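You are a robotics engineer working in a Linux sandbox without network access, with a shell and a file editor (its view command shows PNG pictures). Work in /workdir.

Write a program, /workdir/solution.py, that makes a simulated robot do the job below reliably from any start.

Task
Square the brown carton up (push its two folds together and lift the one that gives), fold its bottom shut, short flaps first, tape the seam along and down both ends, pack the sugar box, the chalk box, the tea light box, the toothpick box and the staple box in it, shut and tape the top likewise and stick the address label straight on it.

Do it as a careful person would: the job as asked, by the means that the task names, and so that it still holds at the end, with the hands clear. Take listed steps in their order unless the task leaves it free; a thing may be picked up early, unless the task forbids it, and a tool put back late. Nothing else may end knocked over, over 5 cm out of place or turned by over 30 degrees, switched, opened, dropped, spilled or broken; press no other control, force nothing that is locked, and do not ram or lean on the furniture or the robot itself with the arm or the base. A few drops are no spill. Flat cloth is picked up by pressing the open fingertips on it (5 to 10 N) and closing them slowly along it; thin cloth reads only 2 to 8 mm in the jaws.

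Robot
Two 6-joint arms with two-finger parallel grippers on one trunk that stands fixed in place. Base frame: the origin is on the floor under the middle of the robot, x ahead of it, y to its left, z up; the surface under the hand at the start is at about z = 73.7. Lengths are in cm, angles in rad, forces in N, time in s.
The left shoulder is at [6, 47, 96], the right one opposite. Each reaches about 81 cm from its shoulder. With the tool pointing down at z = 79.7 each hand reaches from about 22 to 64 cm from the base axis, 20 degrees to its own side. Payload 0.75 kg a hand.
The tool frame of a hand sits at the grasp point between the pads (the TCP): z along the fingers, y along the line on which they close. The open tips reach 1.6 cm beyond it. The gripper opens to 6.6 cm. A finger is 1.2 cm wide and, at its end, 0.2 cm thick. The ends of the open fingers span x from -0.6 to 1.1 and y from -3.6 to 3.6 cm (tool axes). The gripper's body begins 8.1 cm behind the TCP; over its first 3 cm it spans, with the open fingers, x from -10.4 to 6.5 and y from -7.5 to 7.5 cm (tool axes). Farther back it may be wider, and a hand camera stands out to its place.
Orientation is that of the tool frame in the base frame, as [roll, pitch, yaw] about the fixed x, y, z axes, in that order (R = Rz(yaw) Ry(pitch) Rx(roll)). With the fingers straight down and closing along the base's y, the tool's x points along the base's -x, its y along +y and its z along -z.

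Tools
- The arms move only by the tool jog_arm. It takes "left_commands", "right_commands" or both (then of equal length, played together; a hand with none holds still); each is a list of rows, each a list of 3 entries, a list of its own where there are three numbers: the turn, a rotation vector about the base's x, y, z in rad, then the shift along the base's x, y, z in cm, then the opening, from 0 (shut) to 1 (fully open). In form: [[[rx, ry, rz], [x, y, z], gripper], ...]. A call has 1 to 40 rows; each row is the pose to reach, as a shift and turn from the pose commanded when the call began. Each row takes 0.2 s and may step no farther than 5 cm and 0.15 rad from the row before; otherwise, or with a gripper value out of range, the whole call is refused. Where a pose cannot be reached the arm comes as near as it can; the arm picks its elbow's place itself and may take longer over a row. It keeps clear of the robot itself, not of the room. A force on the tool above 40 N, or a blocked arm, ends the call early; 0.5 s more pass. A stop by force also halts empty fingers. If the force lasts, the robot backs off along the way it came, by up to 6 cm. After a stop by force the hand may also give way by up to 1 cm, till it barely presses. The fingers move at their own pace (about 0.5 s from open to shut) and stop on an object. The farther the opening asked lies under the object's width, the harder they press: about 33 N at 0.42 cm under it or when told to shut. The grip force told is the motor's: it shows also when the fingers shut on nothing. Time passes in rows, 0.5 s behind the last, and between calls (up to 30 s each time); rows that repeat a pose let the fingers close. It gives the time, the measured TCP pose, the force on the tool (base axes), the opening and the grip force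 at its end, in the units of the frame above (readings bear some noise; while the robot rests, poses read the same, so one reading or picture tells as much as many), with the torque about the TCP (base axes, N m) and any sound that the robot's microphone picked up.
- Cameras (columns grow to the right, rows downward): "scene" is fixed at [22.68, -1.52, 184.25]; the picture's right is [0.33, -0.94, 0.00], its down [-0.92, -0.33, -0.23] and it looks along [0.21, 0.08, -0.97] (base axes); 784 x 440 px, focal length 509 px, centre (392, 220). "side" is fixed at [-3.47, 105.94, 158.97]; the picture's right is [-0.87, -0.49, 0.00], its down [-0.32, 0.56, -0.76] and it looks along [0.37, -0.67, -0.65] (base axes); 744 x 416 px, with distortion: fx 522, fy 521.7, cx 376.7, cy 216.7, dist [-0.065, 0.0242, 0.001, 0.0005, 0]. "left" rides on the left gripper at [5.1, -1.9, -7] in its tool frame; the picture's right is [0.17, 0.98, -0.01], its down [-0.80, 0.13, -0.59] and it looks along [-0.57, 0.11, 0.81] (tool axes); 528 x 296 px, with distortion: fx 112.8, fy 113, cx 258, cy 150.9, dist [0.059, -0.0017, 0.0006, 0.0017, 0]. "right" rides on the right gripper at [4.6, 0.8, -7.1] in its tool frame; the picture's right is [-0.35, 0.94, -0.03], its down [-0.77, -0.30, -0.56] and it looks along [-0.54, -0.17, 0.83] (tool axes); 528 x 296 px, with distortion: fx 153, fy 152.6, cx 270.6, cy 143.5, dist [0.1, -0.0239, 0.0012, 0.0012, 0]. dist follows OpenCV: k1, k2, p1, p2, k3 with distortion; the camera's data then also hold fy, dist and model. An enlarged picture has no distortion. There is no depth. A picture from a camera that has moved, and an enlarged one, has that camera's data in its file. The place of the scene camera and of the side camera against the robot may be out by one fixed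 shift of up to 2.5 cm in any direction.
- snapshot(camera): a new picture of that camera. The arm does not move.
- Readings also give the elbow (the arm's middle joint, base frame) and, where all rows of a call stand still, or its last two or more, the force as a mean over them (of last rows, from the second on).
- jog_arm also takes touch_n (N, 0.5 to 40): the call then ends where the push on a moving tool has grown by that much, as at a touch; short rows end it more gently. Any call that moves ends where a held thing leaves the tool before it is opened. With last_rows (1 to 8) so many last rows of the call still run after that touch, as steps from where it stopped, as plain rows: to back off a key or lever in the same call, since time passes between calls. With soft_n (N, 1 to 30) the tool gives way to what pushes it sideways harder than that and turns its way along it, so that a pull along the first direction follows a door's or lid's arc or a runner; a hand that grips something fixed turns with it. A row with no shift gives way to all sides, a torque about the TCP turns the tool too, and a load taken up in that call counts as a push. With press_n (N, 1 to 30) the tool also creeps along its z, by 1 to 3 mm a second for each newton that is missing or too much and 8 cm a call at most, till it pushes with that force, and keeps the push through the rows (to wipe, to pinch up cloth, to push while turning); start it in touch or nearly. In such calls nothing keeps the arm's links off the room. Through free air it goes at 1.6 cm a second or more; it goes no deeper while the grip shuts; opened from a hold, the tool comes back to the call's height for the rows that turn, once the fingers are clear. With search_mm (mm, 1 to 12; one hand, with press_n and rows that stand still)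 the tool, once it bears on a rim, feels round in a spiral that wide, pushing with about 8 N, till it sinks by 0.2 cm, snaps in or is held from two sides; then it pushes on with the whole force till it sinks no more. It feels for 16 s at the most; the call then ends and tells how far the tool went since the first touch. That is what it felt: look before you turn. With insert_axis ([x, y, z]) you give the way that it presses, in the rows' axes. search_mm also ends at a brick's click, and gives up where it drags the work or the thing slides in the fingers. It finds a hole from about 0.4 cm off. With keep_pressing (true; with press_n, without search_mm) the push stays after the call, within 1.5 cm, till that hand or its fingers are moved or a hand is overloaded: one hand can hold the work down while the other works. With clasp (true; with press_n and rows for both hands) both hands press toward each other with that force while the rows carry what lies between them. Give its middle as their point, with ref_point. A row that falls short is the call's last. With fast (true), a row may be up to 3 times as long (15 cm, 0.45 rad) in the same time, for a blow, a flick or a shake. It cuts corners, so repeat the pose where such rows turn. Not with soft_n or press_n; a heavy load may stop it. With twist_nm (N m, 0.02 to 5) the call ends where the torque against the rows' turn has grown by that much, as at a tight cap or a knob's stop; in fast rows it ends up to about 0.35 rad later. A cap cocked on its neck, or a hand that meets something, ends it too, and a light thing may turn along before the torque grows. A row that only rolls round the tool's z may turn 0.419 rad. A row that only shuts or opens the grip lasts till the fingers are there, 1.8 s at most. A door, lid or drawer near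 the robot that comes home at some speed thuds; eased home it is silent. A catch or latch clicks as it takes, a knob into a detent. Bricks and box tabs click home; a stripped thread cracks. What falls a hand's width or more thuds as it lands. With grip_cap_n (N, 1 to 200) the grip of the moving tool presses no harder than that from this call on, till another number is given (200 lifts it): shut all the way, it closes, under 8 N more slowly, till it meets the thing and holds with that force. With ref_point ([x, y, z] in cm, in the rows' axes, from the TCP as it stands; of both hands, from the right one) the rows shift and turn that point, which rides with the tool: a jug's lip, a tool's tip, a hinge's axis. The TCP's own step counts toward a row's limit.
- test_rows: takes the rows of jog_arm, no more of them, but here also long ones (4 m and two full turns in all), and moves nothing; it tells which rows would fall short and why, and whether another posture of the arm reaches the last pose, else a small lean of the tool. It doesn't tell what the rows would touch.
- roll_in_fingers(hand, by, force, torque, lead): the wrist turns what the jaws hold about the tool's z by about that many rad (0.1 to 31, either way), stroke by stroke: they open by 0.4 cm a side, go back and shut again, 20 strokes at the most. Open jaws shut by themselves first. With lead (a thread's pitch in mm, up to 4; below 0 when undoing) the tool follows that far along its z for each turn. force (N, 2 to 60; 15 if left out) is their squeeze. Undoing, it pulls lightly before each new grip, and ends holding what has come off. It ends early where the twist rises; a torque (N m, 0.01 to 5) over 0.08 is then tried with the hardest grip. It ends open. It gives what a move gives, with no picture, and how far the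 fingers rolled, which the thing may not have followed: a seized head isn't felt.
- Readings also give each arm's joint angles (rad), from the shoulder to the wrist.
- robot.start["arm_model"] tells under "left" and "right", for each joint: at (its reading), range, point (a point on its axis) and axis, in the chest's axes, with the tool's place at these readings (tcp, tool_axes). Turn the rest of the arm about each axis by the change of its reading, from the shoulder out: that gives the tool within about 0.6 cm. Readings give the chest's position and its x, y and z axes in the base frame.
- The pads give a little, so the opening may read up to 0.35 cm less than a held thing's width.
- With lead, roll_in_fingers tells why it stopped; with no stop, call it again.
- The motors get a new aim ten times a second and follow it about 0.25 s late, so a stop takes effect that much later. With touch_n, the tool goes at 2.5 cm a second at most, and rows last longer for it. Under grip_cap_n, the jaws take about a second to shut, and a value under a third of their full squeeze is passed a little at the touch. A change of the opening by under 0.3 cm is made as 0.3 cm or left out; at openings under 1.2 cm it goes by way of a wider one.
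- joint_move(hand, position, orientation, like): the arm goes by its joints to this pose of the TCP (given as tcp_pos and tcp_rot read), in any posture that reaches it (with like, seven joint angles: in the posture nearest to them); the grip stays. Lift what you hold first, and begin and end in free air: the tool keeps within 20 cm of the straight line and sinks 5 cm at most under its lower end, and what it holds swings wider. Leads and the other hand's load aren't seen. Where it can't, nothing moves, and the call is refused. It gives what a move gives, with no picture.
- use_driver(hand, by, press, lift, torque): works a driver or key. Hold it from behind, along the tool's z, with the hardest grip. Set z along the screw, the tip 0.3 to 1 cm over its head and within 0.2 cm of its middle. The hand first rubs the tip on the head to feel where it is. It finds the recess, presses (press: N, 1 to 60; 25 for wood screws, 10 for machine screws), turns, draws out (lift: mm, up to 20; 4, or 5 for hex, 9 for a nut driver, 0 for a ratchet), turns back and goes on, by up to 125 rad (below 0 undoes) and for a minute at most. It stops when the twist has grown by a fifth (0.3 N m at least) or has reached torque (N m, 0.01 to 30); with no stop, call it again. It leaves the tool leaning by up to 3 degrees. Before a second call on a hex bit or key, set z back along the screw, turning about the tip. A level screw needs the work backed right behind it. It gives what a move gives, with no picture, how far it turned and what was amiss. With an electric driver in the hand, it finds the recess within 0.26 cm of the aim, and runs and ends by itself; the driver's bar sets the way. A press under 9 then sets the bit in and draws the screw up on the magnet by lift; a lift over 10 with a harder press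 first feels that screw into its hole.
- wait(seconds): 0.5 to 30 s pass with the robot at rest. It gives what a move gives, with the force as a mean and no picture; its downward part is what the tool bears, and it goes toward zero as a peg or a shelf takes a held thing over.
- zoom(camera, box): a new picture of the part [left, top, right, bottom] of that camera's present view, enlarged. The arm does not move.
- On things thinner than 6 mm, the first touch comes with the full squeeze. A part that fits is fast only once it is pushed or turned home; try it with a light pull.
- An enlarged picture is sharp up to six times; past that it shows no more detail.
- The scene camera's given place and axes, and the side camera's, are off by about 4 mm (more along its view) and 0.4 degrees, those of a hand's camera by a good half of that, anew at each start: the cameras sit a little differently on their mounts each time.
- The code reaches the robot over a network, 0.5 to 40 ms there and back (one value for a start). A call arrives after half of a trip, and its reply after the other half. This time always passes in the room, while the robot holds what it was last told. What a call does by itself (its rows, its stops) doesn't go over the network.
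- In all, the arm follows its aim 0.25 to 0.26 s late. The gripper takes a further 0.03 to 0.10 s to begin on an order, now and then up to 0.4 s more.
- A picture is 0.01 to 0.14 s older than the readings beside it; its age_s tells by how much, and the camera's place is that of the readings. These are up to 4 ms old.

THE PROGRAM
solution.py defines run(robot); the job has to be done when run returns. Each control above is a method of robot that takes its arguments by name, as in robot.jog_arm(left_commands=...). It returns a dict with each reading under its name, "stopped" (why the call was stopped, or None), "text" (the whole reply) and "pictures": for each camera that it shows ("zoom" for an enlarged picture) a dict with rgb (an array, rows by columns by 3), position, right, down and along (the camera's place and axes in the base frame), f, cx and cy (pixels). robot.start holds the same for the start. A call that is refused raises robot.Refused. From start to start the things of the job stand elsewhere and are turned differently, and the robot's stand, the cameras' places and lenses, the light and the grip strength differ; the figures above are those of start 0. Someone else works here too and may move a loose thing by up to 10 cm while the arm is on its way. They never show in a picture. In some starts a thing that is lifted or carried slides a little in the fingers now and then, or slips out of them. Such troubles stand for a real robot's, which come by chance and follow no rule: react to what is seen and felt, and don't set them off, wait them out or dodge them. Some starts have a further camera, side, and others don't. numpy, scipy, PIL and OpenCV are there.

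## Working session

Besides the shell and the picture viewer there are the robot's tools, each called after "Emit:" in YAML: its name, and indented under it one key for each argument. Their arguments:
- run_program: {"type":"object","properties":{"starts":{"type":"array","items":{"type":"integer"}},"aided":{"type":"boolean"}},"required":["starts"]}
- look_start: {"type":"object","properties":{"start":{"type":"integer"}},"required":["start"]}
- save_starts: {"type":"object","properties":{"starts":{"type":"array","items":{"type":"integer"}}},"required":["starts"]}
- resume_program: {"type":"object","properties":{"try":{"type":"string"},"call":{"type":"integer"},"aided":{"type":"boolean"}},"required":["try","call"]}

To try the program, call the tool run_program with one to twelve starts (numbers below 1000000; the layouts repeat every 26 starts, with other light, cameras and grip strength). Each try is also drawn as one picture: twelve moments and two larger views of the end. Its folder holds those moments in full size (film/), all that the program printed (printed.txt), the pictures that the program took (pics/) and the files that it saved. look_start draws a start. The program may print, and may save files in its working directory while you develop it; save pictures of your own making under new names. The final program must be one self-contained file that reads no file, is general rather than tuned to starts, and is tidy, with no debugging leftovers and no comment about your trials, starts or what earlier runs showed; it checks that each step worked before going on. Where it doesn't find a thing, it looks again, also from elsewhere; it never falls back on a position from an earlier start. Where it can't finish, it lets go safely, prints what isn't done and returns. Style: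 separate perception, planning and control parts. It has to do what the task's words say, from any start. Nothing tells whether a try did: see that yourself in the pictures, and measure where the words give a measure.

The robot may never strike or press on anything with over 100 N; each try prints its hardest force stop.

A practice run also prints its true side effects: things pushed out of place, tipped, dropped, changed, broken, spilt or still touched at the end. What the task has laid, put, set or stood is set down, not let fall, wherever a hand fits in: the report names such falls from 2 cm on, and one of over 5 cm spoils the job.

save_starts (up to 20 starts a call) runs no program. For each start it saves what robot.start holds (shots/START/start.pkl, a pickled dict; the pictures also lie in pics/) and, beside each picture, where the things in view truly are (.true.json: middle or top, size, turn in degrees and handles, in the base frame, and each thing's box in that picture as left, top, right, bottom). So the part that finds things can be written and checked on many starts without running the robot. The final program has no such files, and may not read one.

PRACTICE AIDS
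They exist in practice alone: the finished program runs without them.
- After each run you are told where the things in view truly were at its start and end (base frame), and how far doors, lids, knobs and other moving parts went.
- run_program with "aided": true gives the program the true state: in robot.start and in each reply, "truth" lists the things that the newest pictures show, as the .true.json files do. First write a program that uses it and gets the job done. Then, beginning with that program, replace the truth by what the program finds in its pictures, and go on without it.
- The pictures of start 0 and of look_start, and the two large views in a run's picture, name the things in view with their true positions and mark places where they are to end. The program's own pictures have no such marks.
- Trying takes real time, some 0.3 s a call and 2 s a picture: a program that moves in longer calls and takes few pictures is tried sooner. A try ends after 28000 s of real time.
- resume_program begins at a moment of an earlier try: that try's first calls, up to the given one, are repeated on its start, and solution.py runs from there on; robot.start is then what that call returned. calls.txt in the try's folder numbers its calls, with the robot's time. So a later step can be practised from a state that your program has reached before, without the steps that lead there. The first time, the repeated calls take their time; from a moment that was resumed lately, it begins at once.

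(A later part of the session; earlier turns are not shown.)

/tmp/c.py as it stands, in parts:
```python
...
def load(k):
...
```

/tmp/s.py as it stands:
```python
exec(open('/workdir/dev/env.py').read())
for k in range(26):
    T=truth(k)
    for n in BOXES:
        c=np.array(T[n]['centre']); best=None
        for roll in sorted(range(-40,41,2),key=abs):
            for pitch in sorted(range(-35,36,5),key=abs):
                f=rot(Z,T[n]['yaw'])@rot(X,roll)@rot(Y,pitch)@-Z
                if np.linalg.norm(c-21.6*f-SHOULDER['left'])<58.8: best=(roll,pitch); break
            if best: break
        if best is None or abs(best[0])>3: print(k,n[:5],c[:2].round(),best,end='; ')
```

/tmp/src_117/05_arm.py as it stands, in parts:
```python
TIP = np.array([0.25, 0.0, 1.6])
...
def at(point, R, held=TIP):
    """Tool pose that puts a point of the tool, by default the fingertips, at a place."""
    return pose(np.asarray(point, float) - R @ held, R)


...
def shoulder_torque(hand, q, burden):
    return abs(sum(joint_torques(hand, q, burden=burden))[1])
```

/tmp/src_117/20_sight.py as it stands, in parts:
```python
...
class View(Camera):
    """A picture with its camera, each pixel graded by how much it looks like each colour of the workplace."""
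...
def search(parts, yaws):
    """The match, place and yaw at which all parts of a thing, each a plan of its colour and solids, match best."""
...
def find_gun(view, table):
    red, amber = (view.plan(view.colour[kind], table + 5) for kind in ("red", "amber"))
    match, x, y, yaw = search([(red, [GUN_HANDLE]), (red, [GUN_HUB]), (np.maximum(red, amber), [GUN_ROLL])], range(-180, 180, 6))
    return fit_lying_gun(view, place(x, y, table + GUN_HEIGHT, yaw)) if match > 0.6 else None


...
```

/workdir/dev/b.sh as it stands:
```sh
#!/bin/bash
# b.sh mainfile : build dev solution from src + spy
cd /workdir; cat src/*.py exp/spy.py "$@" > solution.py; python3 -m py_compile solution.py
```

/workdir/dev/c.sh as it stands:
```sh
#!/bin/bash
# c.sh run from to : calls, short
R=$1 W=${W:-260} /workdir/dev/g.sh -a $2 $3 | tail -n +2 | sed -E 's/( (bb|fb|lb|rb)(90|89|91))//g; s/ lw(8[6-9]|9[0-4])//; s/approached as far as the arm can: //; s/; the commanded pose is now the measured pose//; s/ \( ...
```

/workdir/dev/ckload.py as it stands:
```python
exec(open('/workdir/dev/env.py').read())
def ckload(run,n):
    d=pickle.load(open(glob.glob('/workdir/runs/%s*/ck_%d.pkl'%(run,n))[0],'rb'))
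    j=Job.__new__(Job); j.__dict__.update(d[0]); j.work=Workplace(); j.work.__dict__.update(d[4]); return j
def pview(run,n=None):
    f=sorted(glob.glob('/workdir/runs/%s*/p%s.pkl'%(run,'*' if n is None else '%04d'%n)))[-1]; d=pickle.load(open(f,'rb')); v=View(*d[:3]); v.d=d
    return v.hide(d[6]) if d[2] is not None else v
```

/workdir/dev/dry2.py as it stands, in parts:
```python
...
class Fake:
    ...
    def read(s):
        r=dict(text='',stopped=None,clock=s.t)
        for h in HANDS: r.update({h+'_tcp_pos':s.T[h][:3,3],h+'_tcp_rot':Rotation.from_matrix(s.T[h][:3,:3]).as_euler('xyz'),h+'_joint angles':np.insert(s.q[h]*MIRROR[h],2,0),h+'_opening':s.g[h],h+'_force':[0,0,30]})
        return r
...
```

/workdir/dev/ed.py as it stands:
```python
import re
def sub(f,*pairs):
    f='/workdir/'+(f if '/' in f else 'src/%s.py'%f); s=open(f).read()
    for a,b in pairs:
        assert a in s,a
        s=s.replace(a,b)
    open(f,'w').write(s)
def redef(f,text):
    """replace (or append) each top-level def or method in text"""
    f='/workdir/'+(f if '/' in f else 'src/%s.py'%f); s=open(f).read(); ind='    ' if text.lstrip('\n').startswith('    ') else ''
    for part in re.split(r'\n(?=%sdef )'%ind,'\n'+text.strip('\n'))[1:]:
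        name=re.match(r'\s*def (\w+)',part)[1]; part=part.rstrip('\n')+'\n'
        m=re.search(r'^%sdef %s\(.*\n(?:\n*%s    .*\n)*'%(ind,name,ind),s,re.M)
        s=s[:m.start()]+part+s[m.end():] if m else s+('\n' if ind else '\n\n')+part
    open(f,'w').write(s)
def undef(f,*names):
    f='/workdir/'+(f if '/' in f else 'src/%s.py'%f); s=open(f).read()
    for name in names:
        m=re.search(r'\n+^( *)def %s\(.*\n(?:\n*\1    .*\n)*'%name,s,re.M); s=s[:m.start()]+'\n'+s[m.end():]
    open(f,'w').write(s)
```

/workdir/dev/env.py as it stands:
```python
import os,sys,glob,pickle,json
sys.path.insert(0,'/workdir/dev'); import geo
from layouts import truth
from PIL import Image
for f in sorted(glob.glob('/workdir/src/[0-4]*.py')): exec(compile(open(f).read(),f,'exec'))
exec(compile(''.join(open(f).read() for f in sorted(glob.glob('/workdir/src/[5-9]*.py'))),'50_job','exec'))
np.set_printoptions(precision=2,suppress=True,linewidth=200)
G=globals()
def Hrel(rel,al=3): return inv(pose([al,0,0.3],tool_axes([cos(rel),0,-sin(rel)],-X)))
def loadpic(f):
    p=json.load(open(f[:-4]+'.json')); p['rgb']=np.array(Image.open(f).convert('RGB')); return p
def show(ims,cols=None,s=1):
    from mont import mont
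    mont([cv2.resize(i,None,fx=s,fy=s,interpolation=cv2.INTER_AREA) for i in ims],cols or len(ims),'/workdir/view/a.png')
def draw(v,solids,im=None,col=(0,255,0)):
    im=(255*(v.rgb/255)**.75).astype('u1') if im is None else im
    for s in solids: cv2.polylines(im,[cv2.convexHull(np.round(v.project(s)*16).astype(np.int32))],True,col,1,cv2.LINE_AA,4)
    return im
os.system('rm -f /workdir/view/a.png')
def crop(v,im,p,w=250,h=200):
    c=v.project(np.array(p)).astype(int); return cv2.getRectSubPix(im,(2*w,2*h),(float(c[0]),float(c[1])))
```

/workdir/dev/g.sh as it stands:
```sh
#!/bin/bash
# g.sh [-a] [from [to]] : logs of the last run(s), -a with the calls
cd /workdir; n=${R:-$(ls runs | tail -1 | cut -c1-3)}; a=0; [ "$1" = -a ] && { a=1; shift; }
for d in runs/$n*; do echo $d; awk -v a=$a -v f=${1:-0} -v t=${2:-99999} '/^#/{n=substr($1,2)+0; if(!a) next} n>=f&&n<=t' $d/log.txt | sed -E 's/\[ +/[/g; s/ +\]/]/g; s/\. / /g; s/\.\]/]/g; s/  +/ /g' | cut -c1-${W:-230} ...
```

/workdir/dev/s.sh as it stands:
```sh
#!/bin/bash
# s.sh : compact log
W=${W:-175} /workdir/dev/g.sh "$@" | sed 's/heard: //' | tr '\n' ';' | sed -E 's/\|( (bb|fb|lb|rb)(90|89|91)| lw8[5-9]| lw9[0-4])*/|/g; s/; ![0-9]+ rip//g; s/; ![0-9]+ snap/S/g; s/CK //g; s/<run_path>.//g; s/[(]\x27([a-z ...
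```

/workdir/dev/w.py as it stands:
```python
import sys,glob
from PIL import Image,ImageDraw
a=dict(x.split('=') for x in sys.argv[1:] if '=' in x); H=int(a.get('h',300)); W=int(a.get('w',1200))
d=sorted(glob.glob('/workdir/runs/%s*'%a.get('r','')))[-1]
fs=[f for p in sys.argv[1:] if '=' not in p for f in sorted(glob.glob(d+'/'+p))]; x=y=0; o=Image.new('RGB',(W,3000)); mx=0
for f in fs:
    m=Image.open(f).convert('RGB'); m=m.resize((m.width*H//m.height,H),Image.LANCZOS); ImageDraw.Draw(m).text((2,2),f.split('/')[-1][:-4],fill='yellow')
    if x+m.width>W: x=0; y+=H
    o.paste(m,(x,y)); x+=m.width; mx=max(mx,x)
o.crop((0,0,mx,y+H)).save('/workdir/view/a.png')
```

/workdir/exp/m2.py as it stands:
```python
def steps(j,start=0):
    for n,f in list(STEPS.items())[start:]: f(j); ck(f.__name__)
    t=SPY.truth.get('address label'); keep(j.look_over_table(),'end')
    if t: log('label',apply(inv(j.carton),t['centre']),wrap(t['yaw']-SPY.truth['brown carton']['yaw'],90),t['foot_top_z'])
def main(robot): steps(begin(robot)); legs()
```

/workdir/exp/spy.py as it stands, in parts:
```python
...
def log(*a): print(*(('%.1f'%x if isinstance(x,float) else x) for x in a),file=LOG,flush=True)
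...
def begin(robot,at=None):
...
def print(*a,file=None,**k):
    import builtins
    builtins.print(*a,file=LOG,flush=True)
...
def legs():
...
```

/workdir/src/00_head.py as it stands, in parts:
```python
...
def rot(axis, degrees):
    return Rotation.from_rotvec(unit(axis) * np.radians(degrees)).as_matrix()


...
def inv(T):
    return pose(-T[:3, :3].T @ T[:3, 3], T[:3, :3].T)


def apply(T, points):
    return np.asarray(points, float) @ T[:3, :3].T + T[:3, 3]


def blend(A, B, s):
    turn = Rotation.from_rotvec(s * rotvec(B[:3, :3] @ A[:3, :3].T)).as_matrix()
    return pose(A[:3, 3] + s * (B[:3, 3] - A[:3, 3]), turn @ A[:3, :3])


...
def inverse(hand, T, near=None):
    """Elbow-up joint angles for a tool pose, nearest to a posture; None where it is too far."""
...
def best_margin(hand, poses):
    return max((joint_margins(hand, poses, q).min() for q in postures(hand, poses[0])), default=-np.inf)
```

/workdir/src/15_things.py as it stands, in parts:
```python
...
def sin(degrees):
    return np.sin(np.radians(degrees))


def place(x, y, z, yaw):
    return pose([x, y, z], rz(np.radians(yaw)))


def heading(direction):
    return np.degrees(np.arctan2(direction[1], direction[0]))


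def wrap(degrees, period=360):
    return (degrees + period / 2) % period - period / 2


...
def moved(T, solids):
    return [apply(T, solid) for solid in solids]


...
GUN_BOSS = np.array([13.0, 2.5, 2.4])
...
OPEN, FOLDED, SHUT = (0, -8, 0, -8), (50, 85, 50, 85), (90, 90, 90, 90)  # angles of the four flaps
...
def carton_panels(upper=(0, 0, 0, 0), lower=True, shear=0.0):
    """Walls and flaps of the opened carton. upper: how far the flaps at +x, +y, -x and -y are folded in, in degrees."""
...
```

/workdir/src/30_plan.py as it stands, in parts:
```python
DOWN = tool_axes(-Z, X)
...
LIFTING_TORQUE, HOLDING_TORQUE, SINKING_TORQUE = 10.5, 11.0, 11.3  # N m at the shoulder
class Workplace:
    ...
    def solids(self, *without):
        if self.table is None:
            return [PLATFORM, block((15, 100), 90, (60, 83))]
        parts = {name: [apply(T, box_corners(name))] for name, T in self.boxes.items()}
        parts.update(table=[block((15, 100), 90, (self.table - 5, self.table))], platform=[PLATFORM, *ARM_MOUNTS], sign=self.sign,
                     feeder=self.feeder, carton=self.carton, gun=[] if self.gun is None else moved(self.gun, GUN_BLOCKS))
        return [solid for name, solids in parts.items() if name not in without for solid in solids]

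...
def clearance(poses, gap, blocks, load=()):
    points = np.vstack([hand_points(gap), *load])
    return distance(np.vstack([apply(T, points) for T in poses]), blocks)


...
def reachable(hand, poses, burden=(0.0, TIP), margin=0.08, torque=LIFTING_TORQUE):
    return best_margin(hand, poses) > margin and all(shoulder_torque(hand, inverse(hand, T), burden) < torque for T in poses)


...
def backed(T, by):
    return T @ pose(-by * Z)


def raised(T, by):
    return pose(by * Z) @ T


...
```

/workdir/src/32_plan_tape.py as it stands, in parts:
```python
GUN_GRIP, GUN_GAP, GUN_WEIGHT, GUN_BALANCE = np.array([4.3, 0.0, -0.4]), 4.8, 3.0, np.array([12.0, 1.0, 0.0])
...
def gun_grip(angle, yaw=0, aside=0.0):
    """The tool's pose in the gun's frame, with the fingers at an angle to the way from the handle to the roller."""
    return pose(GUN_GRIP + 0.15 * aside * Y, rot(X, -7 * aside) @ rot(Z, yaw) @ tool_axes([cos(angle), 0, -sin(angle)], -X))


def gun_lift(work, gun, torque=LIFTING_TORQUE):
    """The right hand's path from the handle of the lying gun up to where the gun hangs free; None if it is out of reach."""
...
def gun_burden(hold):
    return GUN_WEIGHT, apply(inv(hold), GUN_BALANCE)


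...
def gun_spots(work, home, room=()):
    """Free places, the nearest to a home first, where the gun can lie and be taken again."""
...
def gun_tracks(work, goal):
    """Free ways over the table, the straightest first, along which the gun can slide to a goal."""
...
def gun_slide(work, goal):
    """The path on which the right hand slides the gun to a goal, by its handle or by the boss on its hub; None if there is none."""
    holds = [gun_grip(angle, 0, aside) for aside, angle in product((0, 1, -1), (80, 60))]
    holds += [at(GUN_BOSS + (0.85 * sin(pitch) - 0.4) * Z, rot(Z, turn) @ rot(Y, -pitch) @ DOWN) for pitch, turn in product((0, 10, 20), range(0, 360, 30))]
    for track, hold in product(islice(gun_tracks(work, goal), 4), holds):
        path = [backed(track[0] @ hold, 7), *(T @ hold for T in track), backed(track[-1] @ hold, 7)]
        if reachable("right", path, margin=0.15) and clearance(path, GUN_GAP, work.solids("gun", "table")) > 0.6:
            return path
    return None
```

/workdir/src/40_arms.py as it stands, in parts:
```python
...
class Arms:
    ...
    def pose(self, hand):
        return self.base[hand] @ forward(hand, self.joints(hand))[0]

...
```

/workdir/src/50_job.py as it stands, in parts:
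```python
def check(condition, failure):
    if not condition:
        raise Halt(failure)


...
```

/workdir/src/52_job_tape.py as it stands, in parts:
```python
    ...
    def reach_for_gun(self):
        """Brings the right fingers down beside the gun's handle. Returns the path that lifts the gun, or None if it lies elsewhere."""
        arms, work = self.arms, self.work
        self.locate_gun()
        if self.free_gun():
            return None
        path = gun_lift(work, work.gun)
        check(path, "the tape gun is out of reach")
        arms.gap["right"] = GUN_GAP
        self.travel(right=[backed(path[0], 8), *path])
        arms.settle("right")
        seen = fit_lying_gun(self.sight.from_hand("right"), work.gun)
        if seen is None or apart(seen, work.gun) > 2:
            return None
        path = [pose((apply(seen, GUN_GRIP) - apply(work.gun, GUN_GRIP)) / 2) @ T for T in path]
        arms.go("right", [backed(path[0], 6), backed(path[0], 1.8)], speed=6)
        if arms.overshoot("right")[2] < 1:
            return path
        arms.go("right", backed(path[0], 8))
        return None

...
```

```bash
cd /workdir && dev/c.sh 128_start19 526 566 | cut -c1-150 | tail -45; ls runs/128_start19/p05*; tail -5 runs/128_start19/log.txt | cut -c1-250
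```

```text
#526 l [20.1 75.9 103.3] e [10.1 -.1 -2.7] F [-2 -2 -2] o 1.5 r [10 -75.9 106.1] e [0 .1 .1] F [1 -6 2] o 6.6 | C[42.9 4.8 80] -42 90
#527 l [9.9 75.9 106] e [-.1 -.1 0] F [0 -2 -3] o 1.5 r [10 -75.9 106.1] e [0 .1 .1] F [2 -5 1] o 6.6 | C[42.9 4.8 80] -42 90
CK shut_top 528 t=1197
#530 l [30.2 8.2 96.5] e [4.1 -1.6 5.4] F [0 -1 2] o .0 r [48.6 -10 91.1] e [-.1 .4 0] F [-8 -4 0] o .0 | bt50 ft53 lt89 rt89 C[42.9 4.8 80] -42 90
#531 l [26.1 9.7 91.1] e [0 -.1 0] F [1 0 2] o .0 r [48.6 -10 91.1] e [-.1 .4 0] F [-9 -3 -1] o .0 | bt50 ft53 lt89 rt89 C[42.9 4.8 80] -42 90
#532 l [27.5 8.5 82.4] e [-.1 0 -.2] F [-2 4 2] o .0 r [47.1 -9 79.1] e [-.1 0 -0] F [2 0 2] o .0 | bt50 lt89 rt89 C[42.9 4.8 80] -42 90
#533 l [29.1 6.7 82.5] e [-.3 -.1 -.1] F [-7 11 4] o .0 r [45.6 -7.7 79] e [.3 -.3 -.2] F [10 1 -4] o .0 | bt50 lt89 rt89 C[42.7 4.7 80.1] -40 90
#534 l [29.1 11.2 82.4] e [-.2 0 -.2] F [0 -4 0] o .0 r [45.2 -3.8 79.3] e [.3 -.3 .2] F [-2 -8 2] o .0 | bt50 ft53 lt89 rt89 C[42.6 8.6 80] -42 90
#535 l [29 15.6 82.5] e [-.2 0 -.1] F [-2 -3 0] o .0 r [44.7 .2 79.3] e [.4 -.2 .2] F [-5 -10 3] o .0 | bt50 ft53 lt89 rt89 C[42.4 12.6 80] -44 90
#536 l [27.5 17.1 82.6] e [0 -.2 0] F [2 -4 -3] o .0 r [46.3 -1.4 79.3] e [.3 -.1 .2] F [-7 -6 2] o .0 | bt50 ft53 lt89 rt89 C[42.2 12.9 80.1] -44 90
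#537 l [26.2 18.7 91] e [0 -0 -.1] F [0 0 -2] o .0 r [47.5 -2.6 91.3] e [0 .1 .1] F [1 0 -2] o .0 | bt50 ft53 lt89 rt89 C[42.2 12.9 80.1] -44 90
#538 l [9.9 76 106.2] e [-.1 0 .2] F [0 -1 -2] o .0 r [9.9 -76 106] e [-.1 0 -0] F [1 -5 2] o .0 | C[42.2 12.9 80.1] -44 90
#539 l [9.9 75.9 106.1] e [-.1 -.1 .1] F [0 0 2] o .0 r [9.9 -76 106] e [-.1 0 -0] F [1 -5 2] o .0 | C[42.2 12.9 80.1] -44 90
Trying again: the tape gun is out of reach.
#547 l [9.8 75.7 106.1] e [-.1 -.2 0] F [1 5 2] o .0 r [9.8 -75.9 105.9] e [0 .1 -.1] F [0 -4 2] o .0 | C[42.2 12.9 80.1] -44 90
#548 l [9.8 75.7 106.1] e [-.1 -.2 0] F [0 4 3] o 2.0 | C[42.2 12.9 80.1] -44 90
#549 r [9.7 -76 105.9] e [-.2 0 -.1] F [0 -4 1] o 2.0 | C[42.2 12.9 80.1] -44 90
Trying again: the tape gun is out of reach.
#557 l [9.8 75.6 106] e [-.1 -.1 -.1] F [1 3 3] o 2.0 r [9.6 -75.9 105.8] e [0 .1 -.1] F [1 -3 2] o 2.0 | C[42.2 12.9 80.1] -44 90
#558 l [9.8 75.6 106.1] e [-.1 -.1 0] F [1 3 2] o 4.0 | C[42.2 12.9 80.1] -44 90
#559 r [9.6 -75.9 105.8] e [0 .1 -.1] F [1 -4 2] o 4.0 | C[42.2 12.9 80.1] -44 90
FAIL [('steps', 2518), ('tape_top', 2337), ('persist', 1525), ('tape_seam', 2156), ('take_gun', 1962), ('lift_gun', 1950), ('first', 720)] <run_path>.
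runs/128_start19/p0503.pkl
runs/128_start19/p0528.pkl
runs/128_start19/p0529.pkl
runs/128_start19/p0540.pkl
runs/128_start19/p0546.pkl
runs/128_start19/p0550.pkl
runs/128_start19/p0556.pkl
runs/128_start19/p0560.pkl
runs/128_start19/p0566.pkl
Trying again: the tape gun is out of reach.
#557 l [  9.8  75.6 106. ] e [-0.1 -0.1 -0.1] F [1 3 3] o 2.0 r [  9.6 -75.9 105.8] e [-0.   0.1 -0.1] F [ 1 -3  2] o 2.0 |  C[42.2 12.9 80.1] -44 90
#558 l [  9.8  75.6 106.1] e [-0.1 -0.1 -0. ] F [1 3 2] o 4.0 |  C[42.2 12.9 80.1] -44 90
#559 r [  9.6 -75.9 105.8] e [-0.   0.1 -0.1] F [ 1 -4  2] o 4.0 |  C[42.2 12.9 80.1] -44 90
FAIL [('steps', 2518), ('tape_top', 2337), ('persist', 1525), ('tape_seam', 2156), ('take_gun', 1962), ('lift_gun', 1950), ('first', 720)] <run_path>.Halt: the tape gun is out of reach
```

View /workdir/runs/128_start19/film.png

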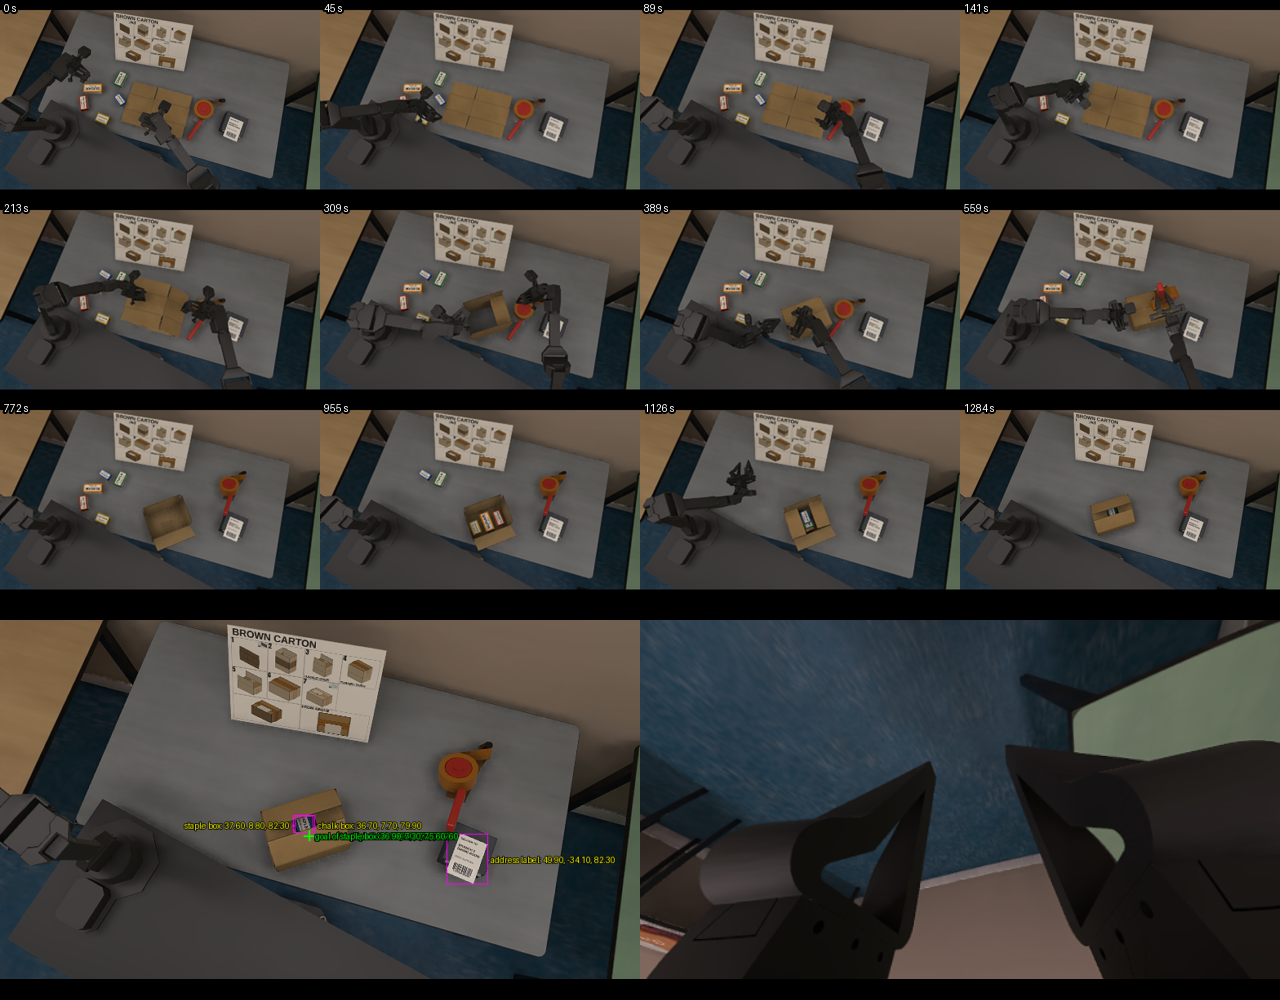

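```bash
cd /workdir && cat > /tmp/t1.py <<'E'
exec(open('/workdir/dev/ckload.py').read())
np.set_printoptions(precision=2,suppress=True)
j=ckload('128_start19',528); w=j.work
v=pview('128_start19',546)
print('planned',w.gun[:3,3],heading(w.gun[:3,0]),'home',j.gun_home[:3,3],heading(j.gun_home[:3,0]))
g=find_gun(v,w.table); print('seen',g[:3,3],heading(g[:3,0]))
for G in (w.gun,g):
  for aside,angle,yaw in product((0,1,-1),(80,60),(0,12,-12)):
    grip, hanging = G @ gun_grip(angle, yaw, aside), raised(G @ pose(3 * aside * Y) @ gun_grip(60, yaw), 12)
    path=[grip, blend(grip, hanging, 0.5), hanging, raised(hanging, 14)]
    if yaw==0: print(aside,angle,yaw,round(best_margin('right',path),2),[None if inverse('right',T) is None else round(shoulder_torque('right',inverse('right',T),(1.5,TIP)),1) for T in path],None if inverse('right',grip) is None else round(inverse('right',grip)[2],2), None if inverse('right',path[-1]) is None else round(shoulder_torque('right',inverse('right',path[-1]),gun_burden(gun_grip(25))),1))
w.gun=g
w.carton=moved(place(38,8,80,46),carton_panels(FOLDED,False))
sp=list(islice(gun_spots(w,g),20)); print([(s[:2,3].round(),round(heading(s[:3,0]))) for s in sp])
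print([len(list(gun_tracks(w,s))) for s in sp])
print([gun_slide(w,s) is not None for s in sp])
E
python3 /tmp/t1.py
```

```text
planned [ 58.07 -23.91  77.56] -8.562566418808855 home [ 40.07 -15.91  77.56] -8.562566418808855
seen [ 60.5  -26.64  77.56] 6.81692991880287
0 80 0 0.17 [np.float64(10.7), np.float64(10.3), np.float64(9.8), np.float64(9.7)] 0.82 10.8
0 60 0 0.34 [np.float64(10.1), np.float64(9.9), np.float64(9.8), np.float64(9.7)] 1.26 10.8
1 80 0 0.08 [np.float64(10.9), np.float64(10.5), np.float64(10.2), np.float64(10.2)] 0.65 11.3
1 60 0 0.25 [np.float64(10.2), np.float64(10.2), np.float64(10.2), np.float64(10.2)] 1.16 11.3
-1 80 0 0.23 [np.float64(10.5), np.float64(10.0), np.float64(9.5), np.float64(9.4)] 0.95 10.4
-1 60 0 0.38 [np.float64(9.9), np.float64(9.7), np.float64(9.5), np.float64(9.4)] 1.34 10.4
0 80 0 0.09 [np.float64(11.0), np.float64(10.5), np.float64(10.0), np.float64(9.9)] 0.66 11.0
0 60 0 0.19 [np.float64(10.2), np.float64(10.1), np.float64(10.0), np.float64(9.9)] 1.23 11.0
1 80 0 0.03 [np.float64(11.1), np.float64(10.6), np.float64(10.1), np.float64(10.1)] 0.55 11.2
1 60 0 0.24 [np.float64(10.3), np.float64(10.2), np.float64(10.1), np.float64(10.1)] 1.18 11.2
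-1 80 0 0.08 [np.float64(10.9), np.float64(10.4), np.float64(9.8), np.float64(9.8)] 0.73 10.9
-1 60 0 0.14 [np.float64(10.2), np.float64(10.0), np.float64(9.8), np.float64(9.8)] 1.26 10.9
[(array([ 58., -25.]), -5), (array([ 55., -21.]), 7), (array([ 54., -21.]), -5), (array([ 53., -23.]), 7), (array([ 54., -19.]), -5), (array([ 55., -22.]), 19), (array([ 53., -21.]), 7), (array([ 54., -19.]), -17), (array([ 52., -21.]), -5), (array([ 57., -17.]), -41), (array([ 51., -23.]), 7), (array([ 55., -19.]), -29), (array([ 52., -21.]), -17), (array([ 53., -19.]), 7), (array([ 54., -17.]), -17), (array([ 52., -19.]), -5), (array([ 53., -22.]), 19), (array([ 54., -17.]), -5), (array([ 51., -21.]), 7), (array([ 50., -23.]), -5)]
[34, 33, 33, 30, 33, 31, 31, 33, 31, 37, 29, 34, 33, 33, 36, 33, 31, 36, 31, 30]
[False, False, False, False, False, False, False, False, False, False, False, False, False, False, False, False, False, False, False, False]
```

```bash
cd /workdir && cat >> /tmp/t1.py <<'E'
print('---')
goal=sp[1]; track=next(gun_tracks(w,goal))
holds = {(aside,angle):gun_grip(angle, 0, aside) for aside, angle in product((0, 1, -1), (80, 60,45))}
holds.update({('b',pitch,turn):at(GUN_BOSS + (0.85 * sin(pitch) - 0.4) * Z, rot(Z, turn) @ rot(Y, -pitch) @ DOWN) for pitch, turn in product((20,35,50), (30,))})
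for k,hold in holds.items():
    path = [backed(track[0] @ hold, 7), *(T @ hold for T in track), backed(track[-1] @ hold, 7)]
    m=best_margin('right',path)
    print(k,round(m,2),m>-9 and round(max(shoulder_torque('right',inverse('right',T),(0,TIP)) for T in path),1),round(clearance(path, GUN_GAP, w.solids("gun", "table")),1))
E
python3 /tmp/t1.py | sed -n '/---/,$p'
cat > /tmp/t2.py <<'E'
exec(open('/workdir/dev/ckload.py').read())
np.set_printoptions(precision=1,suppress=True)
import os
for d in sorted(glob.glob('/workdir/runs/12[3-8]_start*')):
    r=os.path.basename(d)
    try: log=open(d+'/log.txt').read()
    except: continue
    m=re.search(r'CK tape_bottom (\d+)',log); m2=re.search(r'CK shut_top (\d+)',log)
    if not (m and m2): continue
    f=glob.glob(d+'/ck_%s.pkl'%m[1])
    if not f: continue
    D=pickle.load(open(f[0],'rb')); G=D[4]['gun']; home=D[0]['gun_home']
    ps=sorted(glob.glob(d+'/p0*.pkl')); g=None
    for p in ps:
        n=int(p[-8:-4])
        if n>int(m[1]):
            dd=pickle.load(open(p,'rb')); v=View(*dd[:3])
            if dd[2] is None: continue
            try: g=find_gun(v,D[4]['table'])
            except Exception as e: g=None
            if g is not None and n>int(m2[1]): break
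    if g is None: print(r,'none'); continue
    print(r,'home',home[:2,3],'plan',G[:2,3],round(heading(G[:3,0])),'err grip',apply(inv(G),apply(g,GUN_GRIP))[:2]-GUN_GRIP[:2],round(wrap(heading(g[:3,0])-heading(G[:3,0]))))
E
timeout 500 python3 /tmp/t2.py
```

```text
---
(0, 80) 0.09 10.0 0.7
(0, 60) 0.33 9.3 -1.6
(0, 45) 0.11 8.9 -3.0
(1, 80) 0.03 10.1 1.4
(1, 60) 0.3 9.3 -1.3
(1, 45) 0.23 8.9 -2.8
(-1, 80) 0.08 10.0 -0.1
(-1, 60) 0.18 9.2 -1.9
(-1, 45) -0.16 8.8 -3.3
('b', 20, 30) -inf False 6.3
('b', 35, 30) 0.03 10.6 4.1
('b', 50, 30) 0.12 10.1 2.1
```

```bash
cd /workdir && sed -i 's/if n>int(m\[1\]):/if n>int(m2[1]):/' /tmp/t2.py && timeout 500 python3 -u /tmp/t2.py
```

```text
123_start11 home [ 35.5 -31.6] plan [ 33.5 -33.6] 24 err grip [ 0.2 -0.3] -5
123_start4 home [ 38.4 -26.2] plan [ 38.4 -26.2] -28 err grip [-0.2 -0.1] 1
123_start5 home [ 44.3 -40. ] plan [ 44.3 -40. ] 11 err grip [-0.2 -0.1] 6
123_start6 home [ 42. -35.] plan [ 42. -35.] 15 err grip [ 0.4 -0.2] -5
123_start7 home [ 37.  -19.8] plan [ 36.2 -23.6] -30 err grip [-0.1 -0.2] 0
123_start9 home [ 35.2 -37.1] plan [ 35.2 -37.1] 10 err grip [ 0.2 -0.2] -1
124_start10 home [ 51.2 -20.4] plan [ 57.6 -26.4] 8 err grip [-0.2  0.1] 1
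124_start12 home [ 42.4 -31.7] plan [ 41.5 -29.9] 10 err grip [-0.3 -0.1] -1
124_start13 home [ 35.5 -33.3] plan [ 34.9 -31.4] 3 err grip [ 0.  -0.1] -1
124_start15 home [ 43.7 -32.1] plan [ 43.7 -32.1] 10 err grip [-0.1  0. ] 0
124_start16 home [ 36.8 -27.4] plan [ 30.8 -31.4] 11 err grip [ 0.  -0.2] 1
124_start18 home [ 30.  -21.8] plan [ 26.  -29.8] 13 err grip [ 0.1 -0.3] 0
125_start14 home [ 31.6 -22.2] plan [ 31.6 -24.2] -33 err grip [-0.  -0.1] 0
125_start22 home [ 37.3 -19.5] plan [ 53.3 -29.5] -21 err grip [-0.2 -0.4] 0
125_start23 home [ 42.1 -23.9] plan [ 42.1 -27.9] -4 err grip [0.7 0.3] 0
125_start24 home [ 40. -25.] plan [ 40. -27.] -26 err grip [ 0.1 -0.3] 0
128_start10 home [ 51.  -20.3] plan [ 57.  -26.3] -5 err grip [-0.2  0.2] 1
128_start14 home [ 31.5 -22.3] plan [ 31.5 -24.3] -34 err grip [ 0.1 -0.3] 0
128_start17 home [ 56.3 -32.3] plan [ 56.3 -32.3] 15 err grip [-0.3 -0.1] 12
128_start19 home [ 40.1 -15.9] plan [ 58.1 -23.9] -9 err grip [ 2.7 -1.2] 15
128_start20 home [ 56.7 -30.5] plan [ 56.7 -30.5] 35 err grip [-0. -0.] 0
128_start25 home [ 32.1 -25.5] plan [ 32.1 -29.5] 7 err grip [-0.3 -0. ] 0
```

```bash
cd /workdir && cat > /tmp/e.py <<'E'
exec(open('/workdir/dev/ed.py').read())
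sub('32_plan_tape',
("""    for track, hold in product(islice(gun_tracks(work, goal), 4), holds):""","""    for margin, track, hold in product((0.15, 0.02), islice(gun_tracks(work, goal), 4), holds):"""),
("""reachable("right", path, margin=0.15) and clearance(path, GUN_GAP, work.solids("gun", "table")) > 0.6:""","""reachable("right", path, margin=margin) and clearance(path, GUN_GAP, work.solids("gun", "table")) > 0.6:"""),
("product((0, 10, 20), range(0, 360, 30))","product((0, 10, 20, 35), range(0, 360, 30))"))
sub('52_job_tape',("""        path = gun_lift(work, work.gun)
        check(path,""","""        path = gun_lift(work, work.gun) or gun_lift(work, work.gun, HOLDING_TORQUE)
        check(path,"""))
E
python3 /tmp/e.py && cat > exp/m3.py <<'E'
def main(robot): steps(begin(robot,('128_start19',528)),6); legs()
E
dev/b.sh exp/m2.py exp/m3.py && dev/c.sh 128_start25 656 672 | cut -c1-170
```

```text
#663 r [29.3 -25.1 86] e [-.2 0 .1] F [0 2 3] o 4.8 | L[40.4 .9 84.5] 55 t0 C[46.6 9.6 79.3] 55
#664 r [29.4 -25.1 85.9] e [0 0 0] F [1 1 3] o 4.8 | L[40.4 .9 84.5] 55 t0 C[46.6 9.6 79.3] 55
#665 r [29.5 -25.1 79.6] e [0 .1 .7] F [0 -1 6] o 4.8 | L[40.4 .9 84.5] 55 t0 C[46.6 9.6 79.3] 55
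 !665 stopped in row 7 (right hand): the force on the tool passed its limit at 40 N (the reading
#666 | L[40.4 .9 84.5] 55 t0 C[46.6 9.6 79.3] 55
Trying again: stopped in row 7 (right hand): the force on the tool passed its limit at 40 N (the readings are from after the stop).
#667 l [9.6 75.9 106.1] e [-.2 0 .1] F [-1 -3 -3] o 5.0 r [29.2 -25.3 79.6] e [-.1 -.1 0] F [-2 -1 -1] o 4.8 | L[40.4 .9 84.5] 55 t0 C[46.6 9.6 79.3] 55
#668 l [9.5 75.9 106.1] e [-.2 0 .1] F [0 -3 -3] o 6.6 | L[40.4 .9 84.5] 55 t0 C[46.6 9.6 79.3] 55
#669 r [29.3 -25.3 79.6] e [0 0 0] F [1 2 0] o 6.6 | L[40.4 .9 84.5] 55 t0 C[46.6 9.6 79.3] 55
#670 r [29.3 -25.2 86.6] e [0 0 0] F [1 0 -3] o 6.6 | L[40.4 .9 84.5] 55 t0 C[46.6 9.6 79.3] 55
#671 r [10 -76 106] e [0 -0 0] F [0 0 -4] o 6.6 | L[40.4 .9 84.5] 55 t0 C[46.6 9.6 79.3] 55
```

```bash
cd /workdir && cat src/40_arms.py; cat > /tmp/t3.py <<'E'
exec(open('/workdir/dev/ckload.py').read())
np.set_printoptions(precision=1,suppress=True)
j=ckload('128_start25',656)
for p in sorted(glob.glob('/workdir/runs/128_start25/p06[5-8]*.pkl')):
    v=pview('128_start25',int(p[-8:-4]))
    try: g=find_gun(v,j.work.table); print(p[-8:-4],g[:3,3],round(heading(g[:3,0])))
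    except Exception as e: print(p[-8:-4],'-')
E
python3 /tmp/t3.py
```

```text
class FellShort(Halt):
    """An arm could not take a commanded pose."""


class Arms:
    """Moves the hands to absolute poses, allowing for the errors, sag, friction and softness of the joints."""

    def __init__(self, robot):
        self.robot, self.reading = robot, robot.start
        self.aim, self.sent, self.drag, self.push, self.adrift = {}, {}, {}, {}, both(lambda _: 0.0)
        self.base, self.zero, self.mount = both(lambda _: pose()), both(lambda _: np.zeros(6)), both(lambda _: pose())
        self.trim, self.gap = both(lambda _: np.zeros(6)), both(lambda _: FULL_OPENING)
        self.burden, self.contact = both(lambda _: (0.0, TIP)), both(lambda _: TIP)
        for hand in HANDS:
            self.restart(hand)

    def restart(self, hand):
        """Commands the pose that the hand has, so that rows count from a known pose again."""
        self.sent[hand] = T = raised(self.as_read(hand), 0.5)
        try:
            self.call("joint_move", hand=hand, position=T[:3, 3].tolist(), like=list(self.reading[hand + "_joint angles"]),
                      orientation=Rotation.from_matrix(T[:3, :3]).as_euler("xyz").tolist())
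        except Halt:
            self.sent[hand] = self.as_read(hand)
        self.aim[hand], self.adrift[hand] = self.pose(hand), 0.0
        self.drag[hand], self.trim[hand], self.push[hand] = np.zeros(6), np.zeros(6), np.zeros(3)

    def call(self, control, **arguments):
        try:
            self.reading = getattr(self.robot, control)(**arguments)
        except self.robot.Refused as refusal:
            raise Halt(f"the robot refused a move ({refusal})") from refusal
        if self.reading["stopped"]:
            raise Halt(self.reading["stopped"].split(";")[0])

    def rows_played(self, rows):
        """How many rows of the last call were played: one that falls short is the last. A hand may stray a little by that."""
        short = re.search(r"(left|right) hand out of reach.*?row (\d+).*?short by ([\d.]+) cm and ([\d.]+) rad", self.reading["text"])
        if short:
            self.adrift[short[1]] += 0.1 + float(short[3]) + 8 * float(short[4])
            if self.adrift[short[1]] < 1.2:
                return int(short[2])
        if "out of reach" in self.reading["text"]:
            raise FellShort("an arm fell short of its pose")
        return rows

    def as_read(self, hand):
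        return pose(self.reading[hand + "_tcp_pos"], Rotation.from_euler("xyz", self.reading[hand + "_tcp_rot"]).as_matrix())

    def joints(self, hand):
        return np.delete(self.reading[hand + "_joint angles"], 2) * MIRROR[hand] + self.zero[hand]

    def pose(self, hand):
        return self.base[hand] @ forward(hand, self.joints(hand))[0]

    def solve(self, hand, T, near):
        """The joint angles for a pose, or for the nearest one if it is a little too far."""
        own = inv(self.base[hand]) @ T
        span = apply(own, -HAND_LENGTH * Z) - SHOULDER[hand]
        q = inverse(hand, pose(-np.clip(np.linalg.norm(span) - 60.2, 0, 2) * unit(span)) @ own, near)
        if q is None:
            raise Halt(f"the {hand} hand cannot reach {T[:3, 3].round()}")
        return q

    def tip(self, hand):
        return apply(self.pose(hand), TIP)

    def opening(self, hand):
        return self.reading[hand + "_opening"]

    def force(self, hand):
        return np.array(self.reading[hand + "_force"])

    def overshoot(self, hand):
        """How far the hand's point of contact is from where it is aimed."""
        return apply(self.pose(hand), self.contact[hand]) - apply(self.aim[hand], self.contact[hand])

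    def heard(self):
        return "".join(line for line in self.reading["text"].splitlines() if line.startswith("heard"))

    def camera_correction(self, hand):
        return self.pose(hand) @ self.mount[hand] @ inv(self.as_read(hand))

    def solids(self):
        return [apply(self.base[hand], solid) for hand in HANDS for solid in arm_solids(hand, self.joints(hand), self.opening(hand))]

    def commands(self, hand, path, pushes):
        """The poses to command so that the hand follows a path and pushes with the given forces."""
        poses, before = [], self.solve(hand, self.aim[hand], self.joints(hand))
        for T, push in zip(path, pushes):
            q = self.solve(hand, T, before)
            own, extra = joint_torques(hand, q, push, self.contact[hand], self.burden[hand])
            band = JOINT_DRAG + JOINT_DRAG_UNDER_LOAD * np.abs(own + extra)
            self.drag[hand] = np.clip(self.drag[hand] + 2 * (q - before), -band, band)
            sent = q - self.zero[hand] + JOINT_SAG * own + extra / JOINT_STIFFNESS + self.drag[hand] + self.trim[hand]
            sent[4] = np.copysign(max(abs(sent[4]), 0.025), sent[4])  # a wrist that is quite straight has no definite roll
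            poses.append(off_platform(forward(hand, sent)[0], round(max(self.gap[hand], self.opening(hand))), self.contact[hand]))
            before = q
        return poses

    def follow(self, **routes):
        """Moves each of the arms through a list of postures."""
        rows = max(map(len, routes.values()))
        for hand in routes:
            self.trim[hand] = np.zeros(6)
        self.play({hand: ([self.base[hand] @ forward(hand, route[min(row, len(route) - 1)])[0] for row in range(rows)],
                          [0 * Z] * rows) for hand, route in routes.items()}, {})

    def move(self, left=None, right=None, gap=None, push=None, speed=15.0, turn=32.0, hold=0, **options):
        """Moves the hands together through a pose or a list of poses each.

        gap gives new finger openings in cm, push the forces that the fingertips build up on the way, both by hand.
        """
        gap, push = gap or {}, push or {}
        goals = {hand: [T] if isinstance(T, np.ndarray) else list(T) for hand, T in zip(HANDS, (left, right)) if T is not None}
        legs = max(map(len, goals.values()), default=1)
        for hand in (*gap, *push):
            goals.setdefault(hand, [self.aim[hand]] * legs)
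        self.gap.update(gap)
        ramp = max([np.linalg.norm(push[hand] - self.push[hand]) / 3 for hand in push], default=0) / legs
        paths = {hand: [self.aim[hand]] for hand in goals}
        for leg in range(legs):
            ends = {hand: (paths[hand][-1], goals[hand][leg]) for hand in goals}
            rows = int(np.ceil(max(1, ramp, *(travel_time(A, B, speed, turn) / 0.2 - 1e-6 for A, B in ends.values()))))
            for hand, (A, B) in ends.items():
                paths[hand] += [blend(A, B, (row + 1) / rows) for row in range(rows)]
        plans = {}
        for hand, path in paths.items():
            pushes = list(np.linspace(self.push[hand], push.get(hand, self.push[hand]), len(path)))
            plans[hand] = (path[1:] + path[-1:] * hold, pushes[1:] + pushes[-1:] * hold)
        self.play(plans, options)

    def play(self, plans, options):
        """Sends each hand's path and pushes in as few calls as may be."""
        rows = [{hand: self.sent[hand] for hand in plans}]
        for poses in zip(*(self.commands(hand, *plan) for hand, plan in plans.items())):
            ends = {hand: (rows[-1][hand], T) for hand, T in zip(plans, poses)}
            parts = int(max(travel_time(A, B, 4.8, 8.3) for A, B in ends.values())) + 1
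            rows += [{hand: blend(A, B, (part + 1) / parts) for hand, (A, B) in ends.items()} for part in range(parts)]
        for hand, (path, pushes) in plans.items():
            self.aim[hand], self.sent[hand], self.push[hand] = path[-1], rows[-1][hand], pushes[-1]
        try:
            while len(rows) > 1:
                origin, *batch = rows[:41]
                self.call("jog_arm", **options, **{
                    hand + "_commands": [[rotvec(row[hand] @ inv(origin[hand])).tolist(), (row[hand] - origin[hand])[:3, 3].tolist(),
                                          float(np.clip(self.gap[hand] / FULL_OPENING, 0, 1))] for row in batch] for hand in plans})
                rows = rows[self.rows_played(len(batch)):]
        except Halt:
            for hand in plans:
                self.restart(hand)
            raise

    def go(self, hand, goal=None, gap=None, push=None, **options):
        """move for one hand."""
        self.move(**{hand: self.aim[hand] if goal is None else goal}, gap=None if gap is None else {hand: gap},
                  push=None if push is None else {hand: np.asarray(push, float)}, **options)

    def shift(self, hand, by, **options):
        self.go(hand, pose(by) @ self.aim[hand], **options)

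    def bear(self, hand, force, deepest=2.5):
        """Lowers a hand till it bears on something with a force. False if it finds nothing so near."""
        while deepest > 0 and self.force(hand)[2] < force - 1:
            step = np.clip(0.05 * (force - self.force(hand)[2]), 0.15, 0.35)
            self.shift(hand, -step * Z)
            deepest -= step
        return deepest > 0

    def draw_in(self, hand):
        """Bends the elbow of an arm that is stretched too far to lift its burden."""
        route = [self.joints(hand)]
        while shoulder_torque(hand, route[-1], self.burden[hand]) > LIFTING_TORQUE:
            route.append(route[-1] + [0, 0, 0.03, 0, 0, 0])
        if route[1:]:
            self.follow(**{hand: route})

    def settle(self, *hands, within=0.2, tries=3):
        """Corrects the commands of hands in free air till they read what is aimed at."""
        for _ in range(tries):
            off = [hand for hand in hands if np.linalg.norm(self.tip(hand) - apply(self.aim[hand], TIP)) > within]
            if not off:
                return
            for hand in off:
                q = self.joints(hand)
                self.trim[hand] = self.trim[hand] + 0.8 * (self.solve(hand, self.aim[hand], q) - q)
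            self.move(**{hand: self.aim[hand] for hand in off})
0655 -
0656 -
0662 [ 26.6 -38.1  76.9] 67
0677 [ 26.6 -38.1  76.9] 67
```

Emit:
resume_program:
  try: "128_start19"
  call: 528
  aided: true

```text
start 19: the program ran to its end; ended at 1780 s after 276 calls; force stops 1, the hardest at 40 N; side effects: none; picture: runs/129_start19/film.png
truly, at the start (base frame, cm): brown carton middle [40.2, 15.2, 75.0], turned -78.0 degrees; sugar box middle [34.8, 46.0, 76.6], turned 119.0 degrees; brown carton inside top [35.8, 14.2, 82.7], turned -78.0 degrees; chalk box middle [47.5, 35.4, 75.9], turned 5.0 degrees; tea light box middle [24.8, 46.2, 76.5], turned -142.0 degrees; toothpick box middle [22.1, 31.8, 76.5], turned -83.0 degrees; staple box middle [36.4, 29.0, 76.1], turned -114.0 degrees; address label middle [49.9, -34.1, 82.3], turned -86.0 degrees; brown carton back bottom flap middle [34.7, -1.3, 75.9], turned to 0.0 degrees (shut 90.0, open 0.0); brown carton front bottom flap middle [31.5, 13.3, 75.0], turned to 0.0 degrees (shut 90.0, open 0.0); brown carton left bottom flap middle [31.2, 16.3, 75.6], turned to 0.0 degrees (shut 90.0, open 0.0); brown carton back wall middle [43.4, 0.5, 75.9], turned to 178.0 degrees (shut 90.0, open 0.0); brown carton left wall middle [39.5, 18.1, 75.6], turned to 2.0 degrees (shut 90.0, open 0.0); brown carton back top flap middle [52.0, 2.4, 75.9], turned to 0.0 degrees (shut 90.0, open 0.0); brown carton front top flap middle [48.9, 17.1, 75.0], turned to 0.0 degrees (shut 90.0, open 0.0); brown carton left top flap middle [47.9, 19.9, 75.6], turned to 0.0 degrees (shut 90.0, open 0.0)
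truly, at the end (base frame, cm): brown carton middle [45.8, 10.6, 80.0], turned -41.0 degrees; sugar box middle [40.2, 4.9, 77.0], turned 50.0 degrees; brown carton inside top [40.8, 4.8, 75.6], turned -41.0 degrees; tea light box middle [45.2, 0.2, 77.2], turned -130.0 degrees; toothpick box middle [34.2, 9.1, 77.2], turned -130.0 degrees; staple box middle [41.4, 6.4, 82.3], turned -131.0 degrees; address label middle [38.5, 2.7, 85.3], turned 49.0 degrees
truly, parts that move: brown carton back bottom flap turns from 90 (shut) to 0 (open) degrees: 0 at the start, -0.2 to 90.3 on the way, 90 at the end; brown carton front bottom flap turns from 90 (shut) to 0 (open) degrees: 0 at the start, 0 to 90.3 on the way, 90 at the end; brown carton left bottom flap turns from 90 (shut) to 0 (open) degrees: 0 at the start, -13.8 to 128 on the way, 89.7 at the end; brown carton back wall turns from 90 (shut) to 0 (open) degrees: 178 at the start, 45 to 178 on the way, 87.7 at the end; brown carton left wall turns from 90 (shut) to 0 (open) degrees: 2 at the start, 2 to 135 on the way, 92.3 at the end; brown carton back top flap turns from 90 (shut) to 0 (open) degrees: 0 at the start, -99.3 to 90.3 on the way, 90.2 at the end; brown carton front top flap turns from 90 (shut) to 0 (open) degrees: 0 at the start, -4.6 to 90.3 on the way, 90.2 at the end; brown carton left top flap turns from 90 (shut) to 0 (open) degrees: 0 at the start, -13 to 127.9 on the way, 89.9 at the end
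```

```bash
cd /workdir && dev/s.sh; python3 dev/w.py r=128_start25 w=420 h=330 'v066*gun.png' 'v067*gun.png'; dev/c.sh 128_start25 560 600 | grep -v "^#5[67]" | cut -c1-120 | tail -22
```

```text
runs/129_start19; !569 stopped in row 4 (right hand):  40 N;again;r-_R;--rRRR;-rRRR;r-R_S;tape_top 687;stick_label 742;return_gun 789;label [-3.3 -0.3 5.2] 0.0 [85.3, 85.3];
 !574 heard: rip
-rRR
 !579 heard: snap
#580 r [43.4 -31.3 115.1] e [0 .1 -.6] F [4 2 -5] o 2.2 | bt90 ft90 lt90 C[55 -5.2 79.3] -38 90
#582 r [43.4 -31.3 115.2] e [-.1 0 -.6] F [6 2 -5] o 2.2 | bt90 ft90 lt90 rt90 C[55 -5.2 79.3] -38 90
#583 r [42.2 -31.9 106.7] e [-.1 0 0] F [-4 -2 -7] o 2.2 | bt90 ft90 lt90 rt90 C[55 -5.2 79.3] -38 90
#584 r [29.1 -33.1 101] e [-.1 -.1 -.3] F [4 1 -3] o 2.2 | bt90 ft90 lt90 rt90 C[55 -5.2 79.3] -38 90
#585 r [29 -33.2 87.3] e [-.1 -.2 0] F [0 0 -1] o 2.2 | bt90 lt90 rt90 C[55 -5.2 79.3] -38 90
#586 r [28.8 -33.5 75.5] e [-.1 -.1 .1] F [-2 -2 0] o 2.2 | bt90 lt90 C[55 -5.2 79.3] -38 90
#587 r [28.9 -33.6 75.4] e [-.1 -.2 0] F [0 -1 -2] o 4.8 | bt90 lt90 C[55 -5.2 79.3] -38 90
#588 r [28.3 -34.7 83.2] e [-.1 0 -.1] F [-1 0 -3] o 4.8 | bt90 lt90 rt90 C[55 -5.2 79.3] -38 90
#589 r [10 -76 106] e [0 0 0] F [1 0 -3] o 4.8 | C[55 -5.2 79.3] -38 90
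#591 l [52.8 6.7 98.2] e [15.2 8.5 7.8] F [-3 5 0] o .0 r [61.1 -20.4 90.7] e [-.1 .2 .2] F [-6 -1 0] o .0 | bt90 ft90 l
#592 l [37.3 -2.1 90.7] e [-.3 -.3 .3] F [-3 5 0] o .0 r [61.1 -20.4 90.7] e [-.1 .2 .2] F [-6 -2 0] o .0 | bt90 ft90 lt
#593 l [39.1 -3 78.7] e [-.1 0 .2] F [-2 4 2] o .0 r [59.5 -19.3 78.6] e [-.2 0 .2] F [1 0 2] o .0 | bt90 ft90 lt90 rt90
#594 l [40.9 -4.6 78.9] e [-.1 -.1 .4] F [-8 11 6] o .0 r [58 -18.3 78.4] e [.2 -.5 -.1] F [15 0 0] o .0 | bt90 ft90 lt9
#595 l [36.6 3.9 78.6] e [-.1 -.1 .2] F [-1 -3 -1] o .0 r [53.8 -9.6 78.5] e [.1 -.5 .1] F [2 -4 0] o .0 | bt90 ft90 lt9
#596 l [32.4 12.3 78.6] e [-.1 -.1 .2] F [0 -4 0] o .0 r [49.9 -.6 79] e [.3 -.2 .5] F [-5 -10 3] o .0 | bt90 ft90 lt90 
#597 l [30.5 13.7 78.6] e [-.1 -.1 .1] F [1 -4 -4] o .0 r [51.6 -2.1 78.8] e [.2 -.2 .3] F [-8 -6 2] o .0 | bt90 ft90 lt
#598 l [29 15 90.5] e [.1 -.1 .1] F [0 1 -3] o .0 r [53.1 -3.1 91.4] e [0 -0 .9] F [-4 -2 -1] o .0 | bt90 ft90 lt90 rt90
#599 l [10 75.9 106.3] e [0 -.1 .3] F [0 1 -3] o .0 r [9.9 -76 106] e [-.1 0 -0] F [1 -4 2] o .0 | C[45.9 12.1 79.3] -35
CK tape_top 600 t=1331Traceback (most recent call last):
    fh = fp.fileno()
         ^^^^^^^^^
AttributeError: '_idat' object has no attribute 'fileno'

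During handling of the above exception, another exception occurred:

Traceback (most recent call last):
  File "/workdir/dev/w.py", line 10, in <module>
    o.crop((0,0,mx,y+H)).save('/workdir/view/a.png')
    ~~~~~~~~~~~~~~~~~~~~~~~~~^^^^^^^^^^^^^^^^^^^^^^^
ValueError: cannot write empty image
```

View /workdir/view/a.png

```text
The path /workdir/view/a.png does not exist. Please provide a valid path.
```

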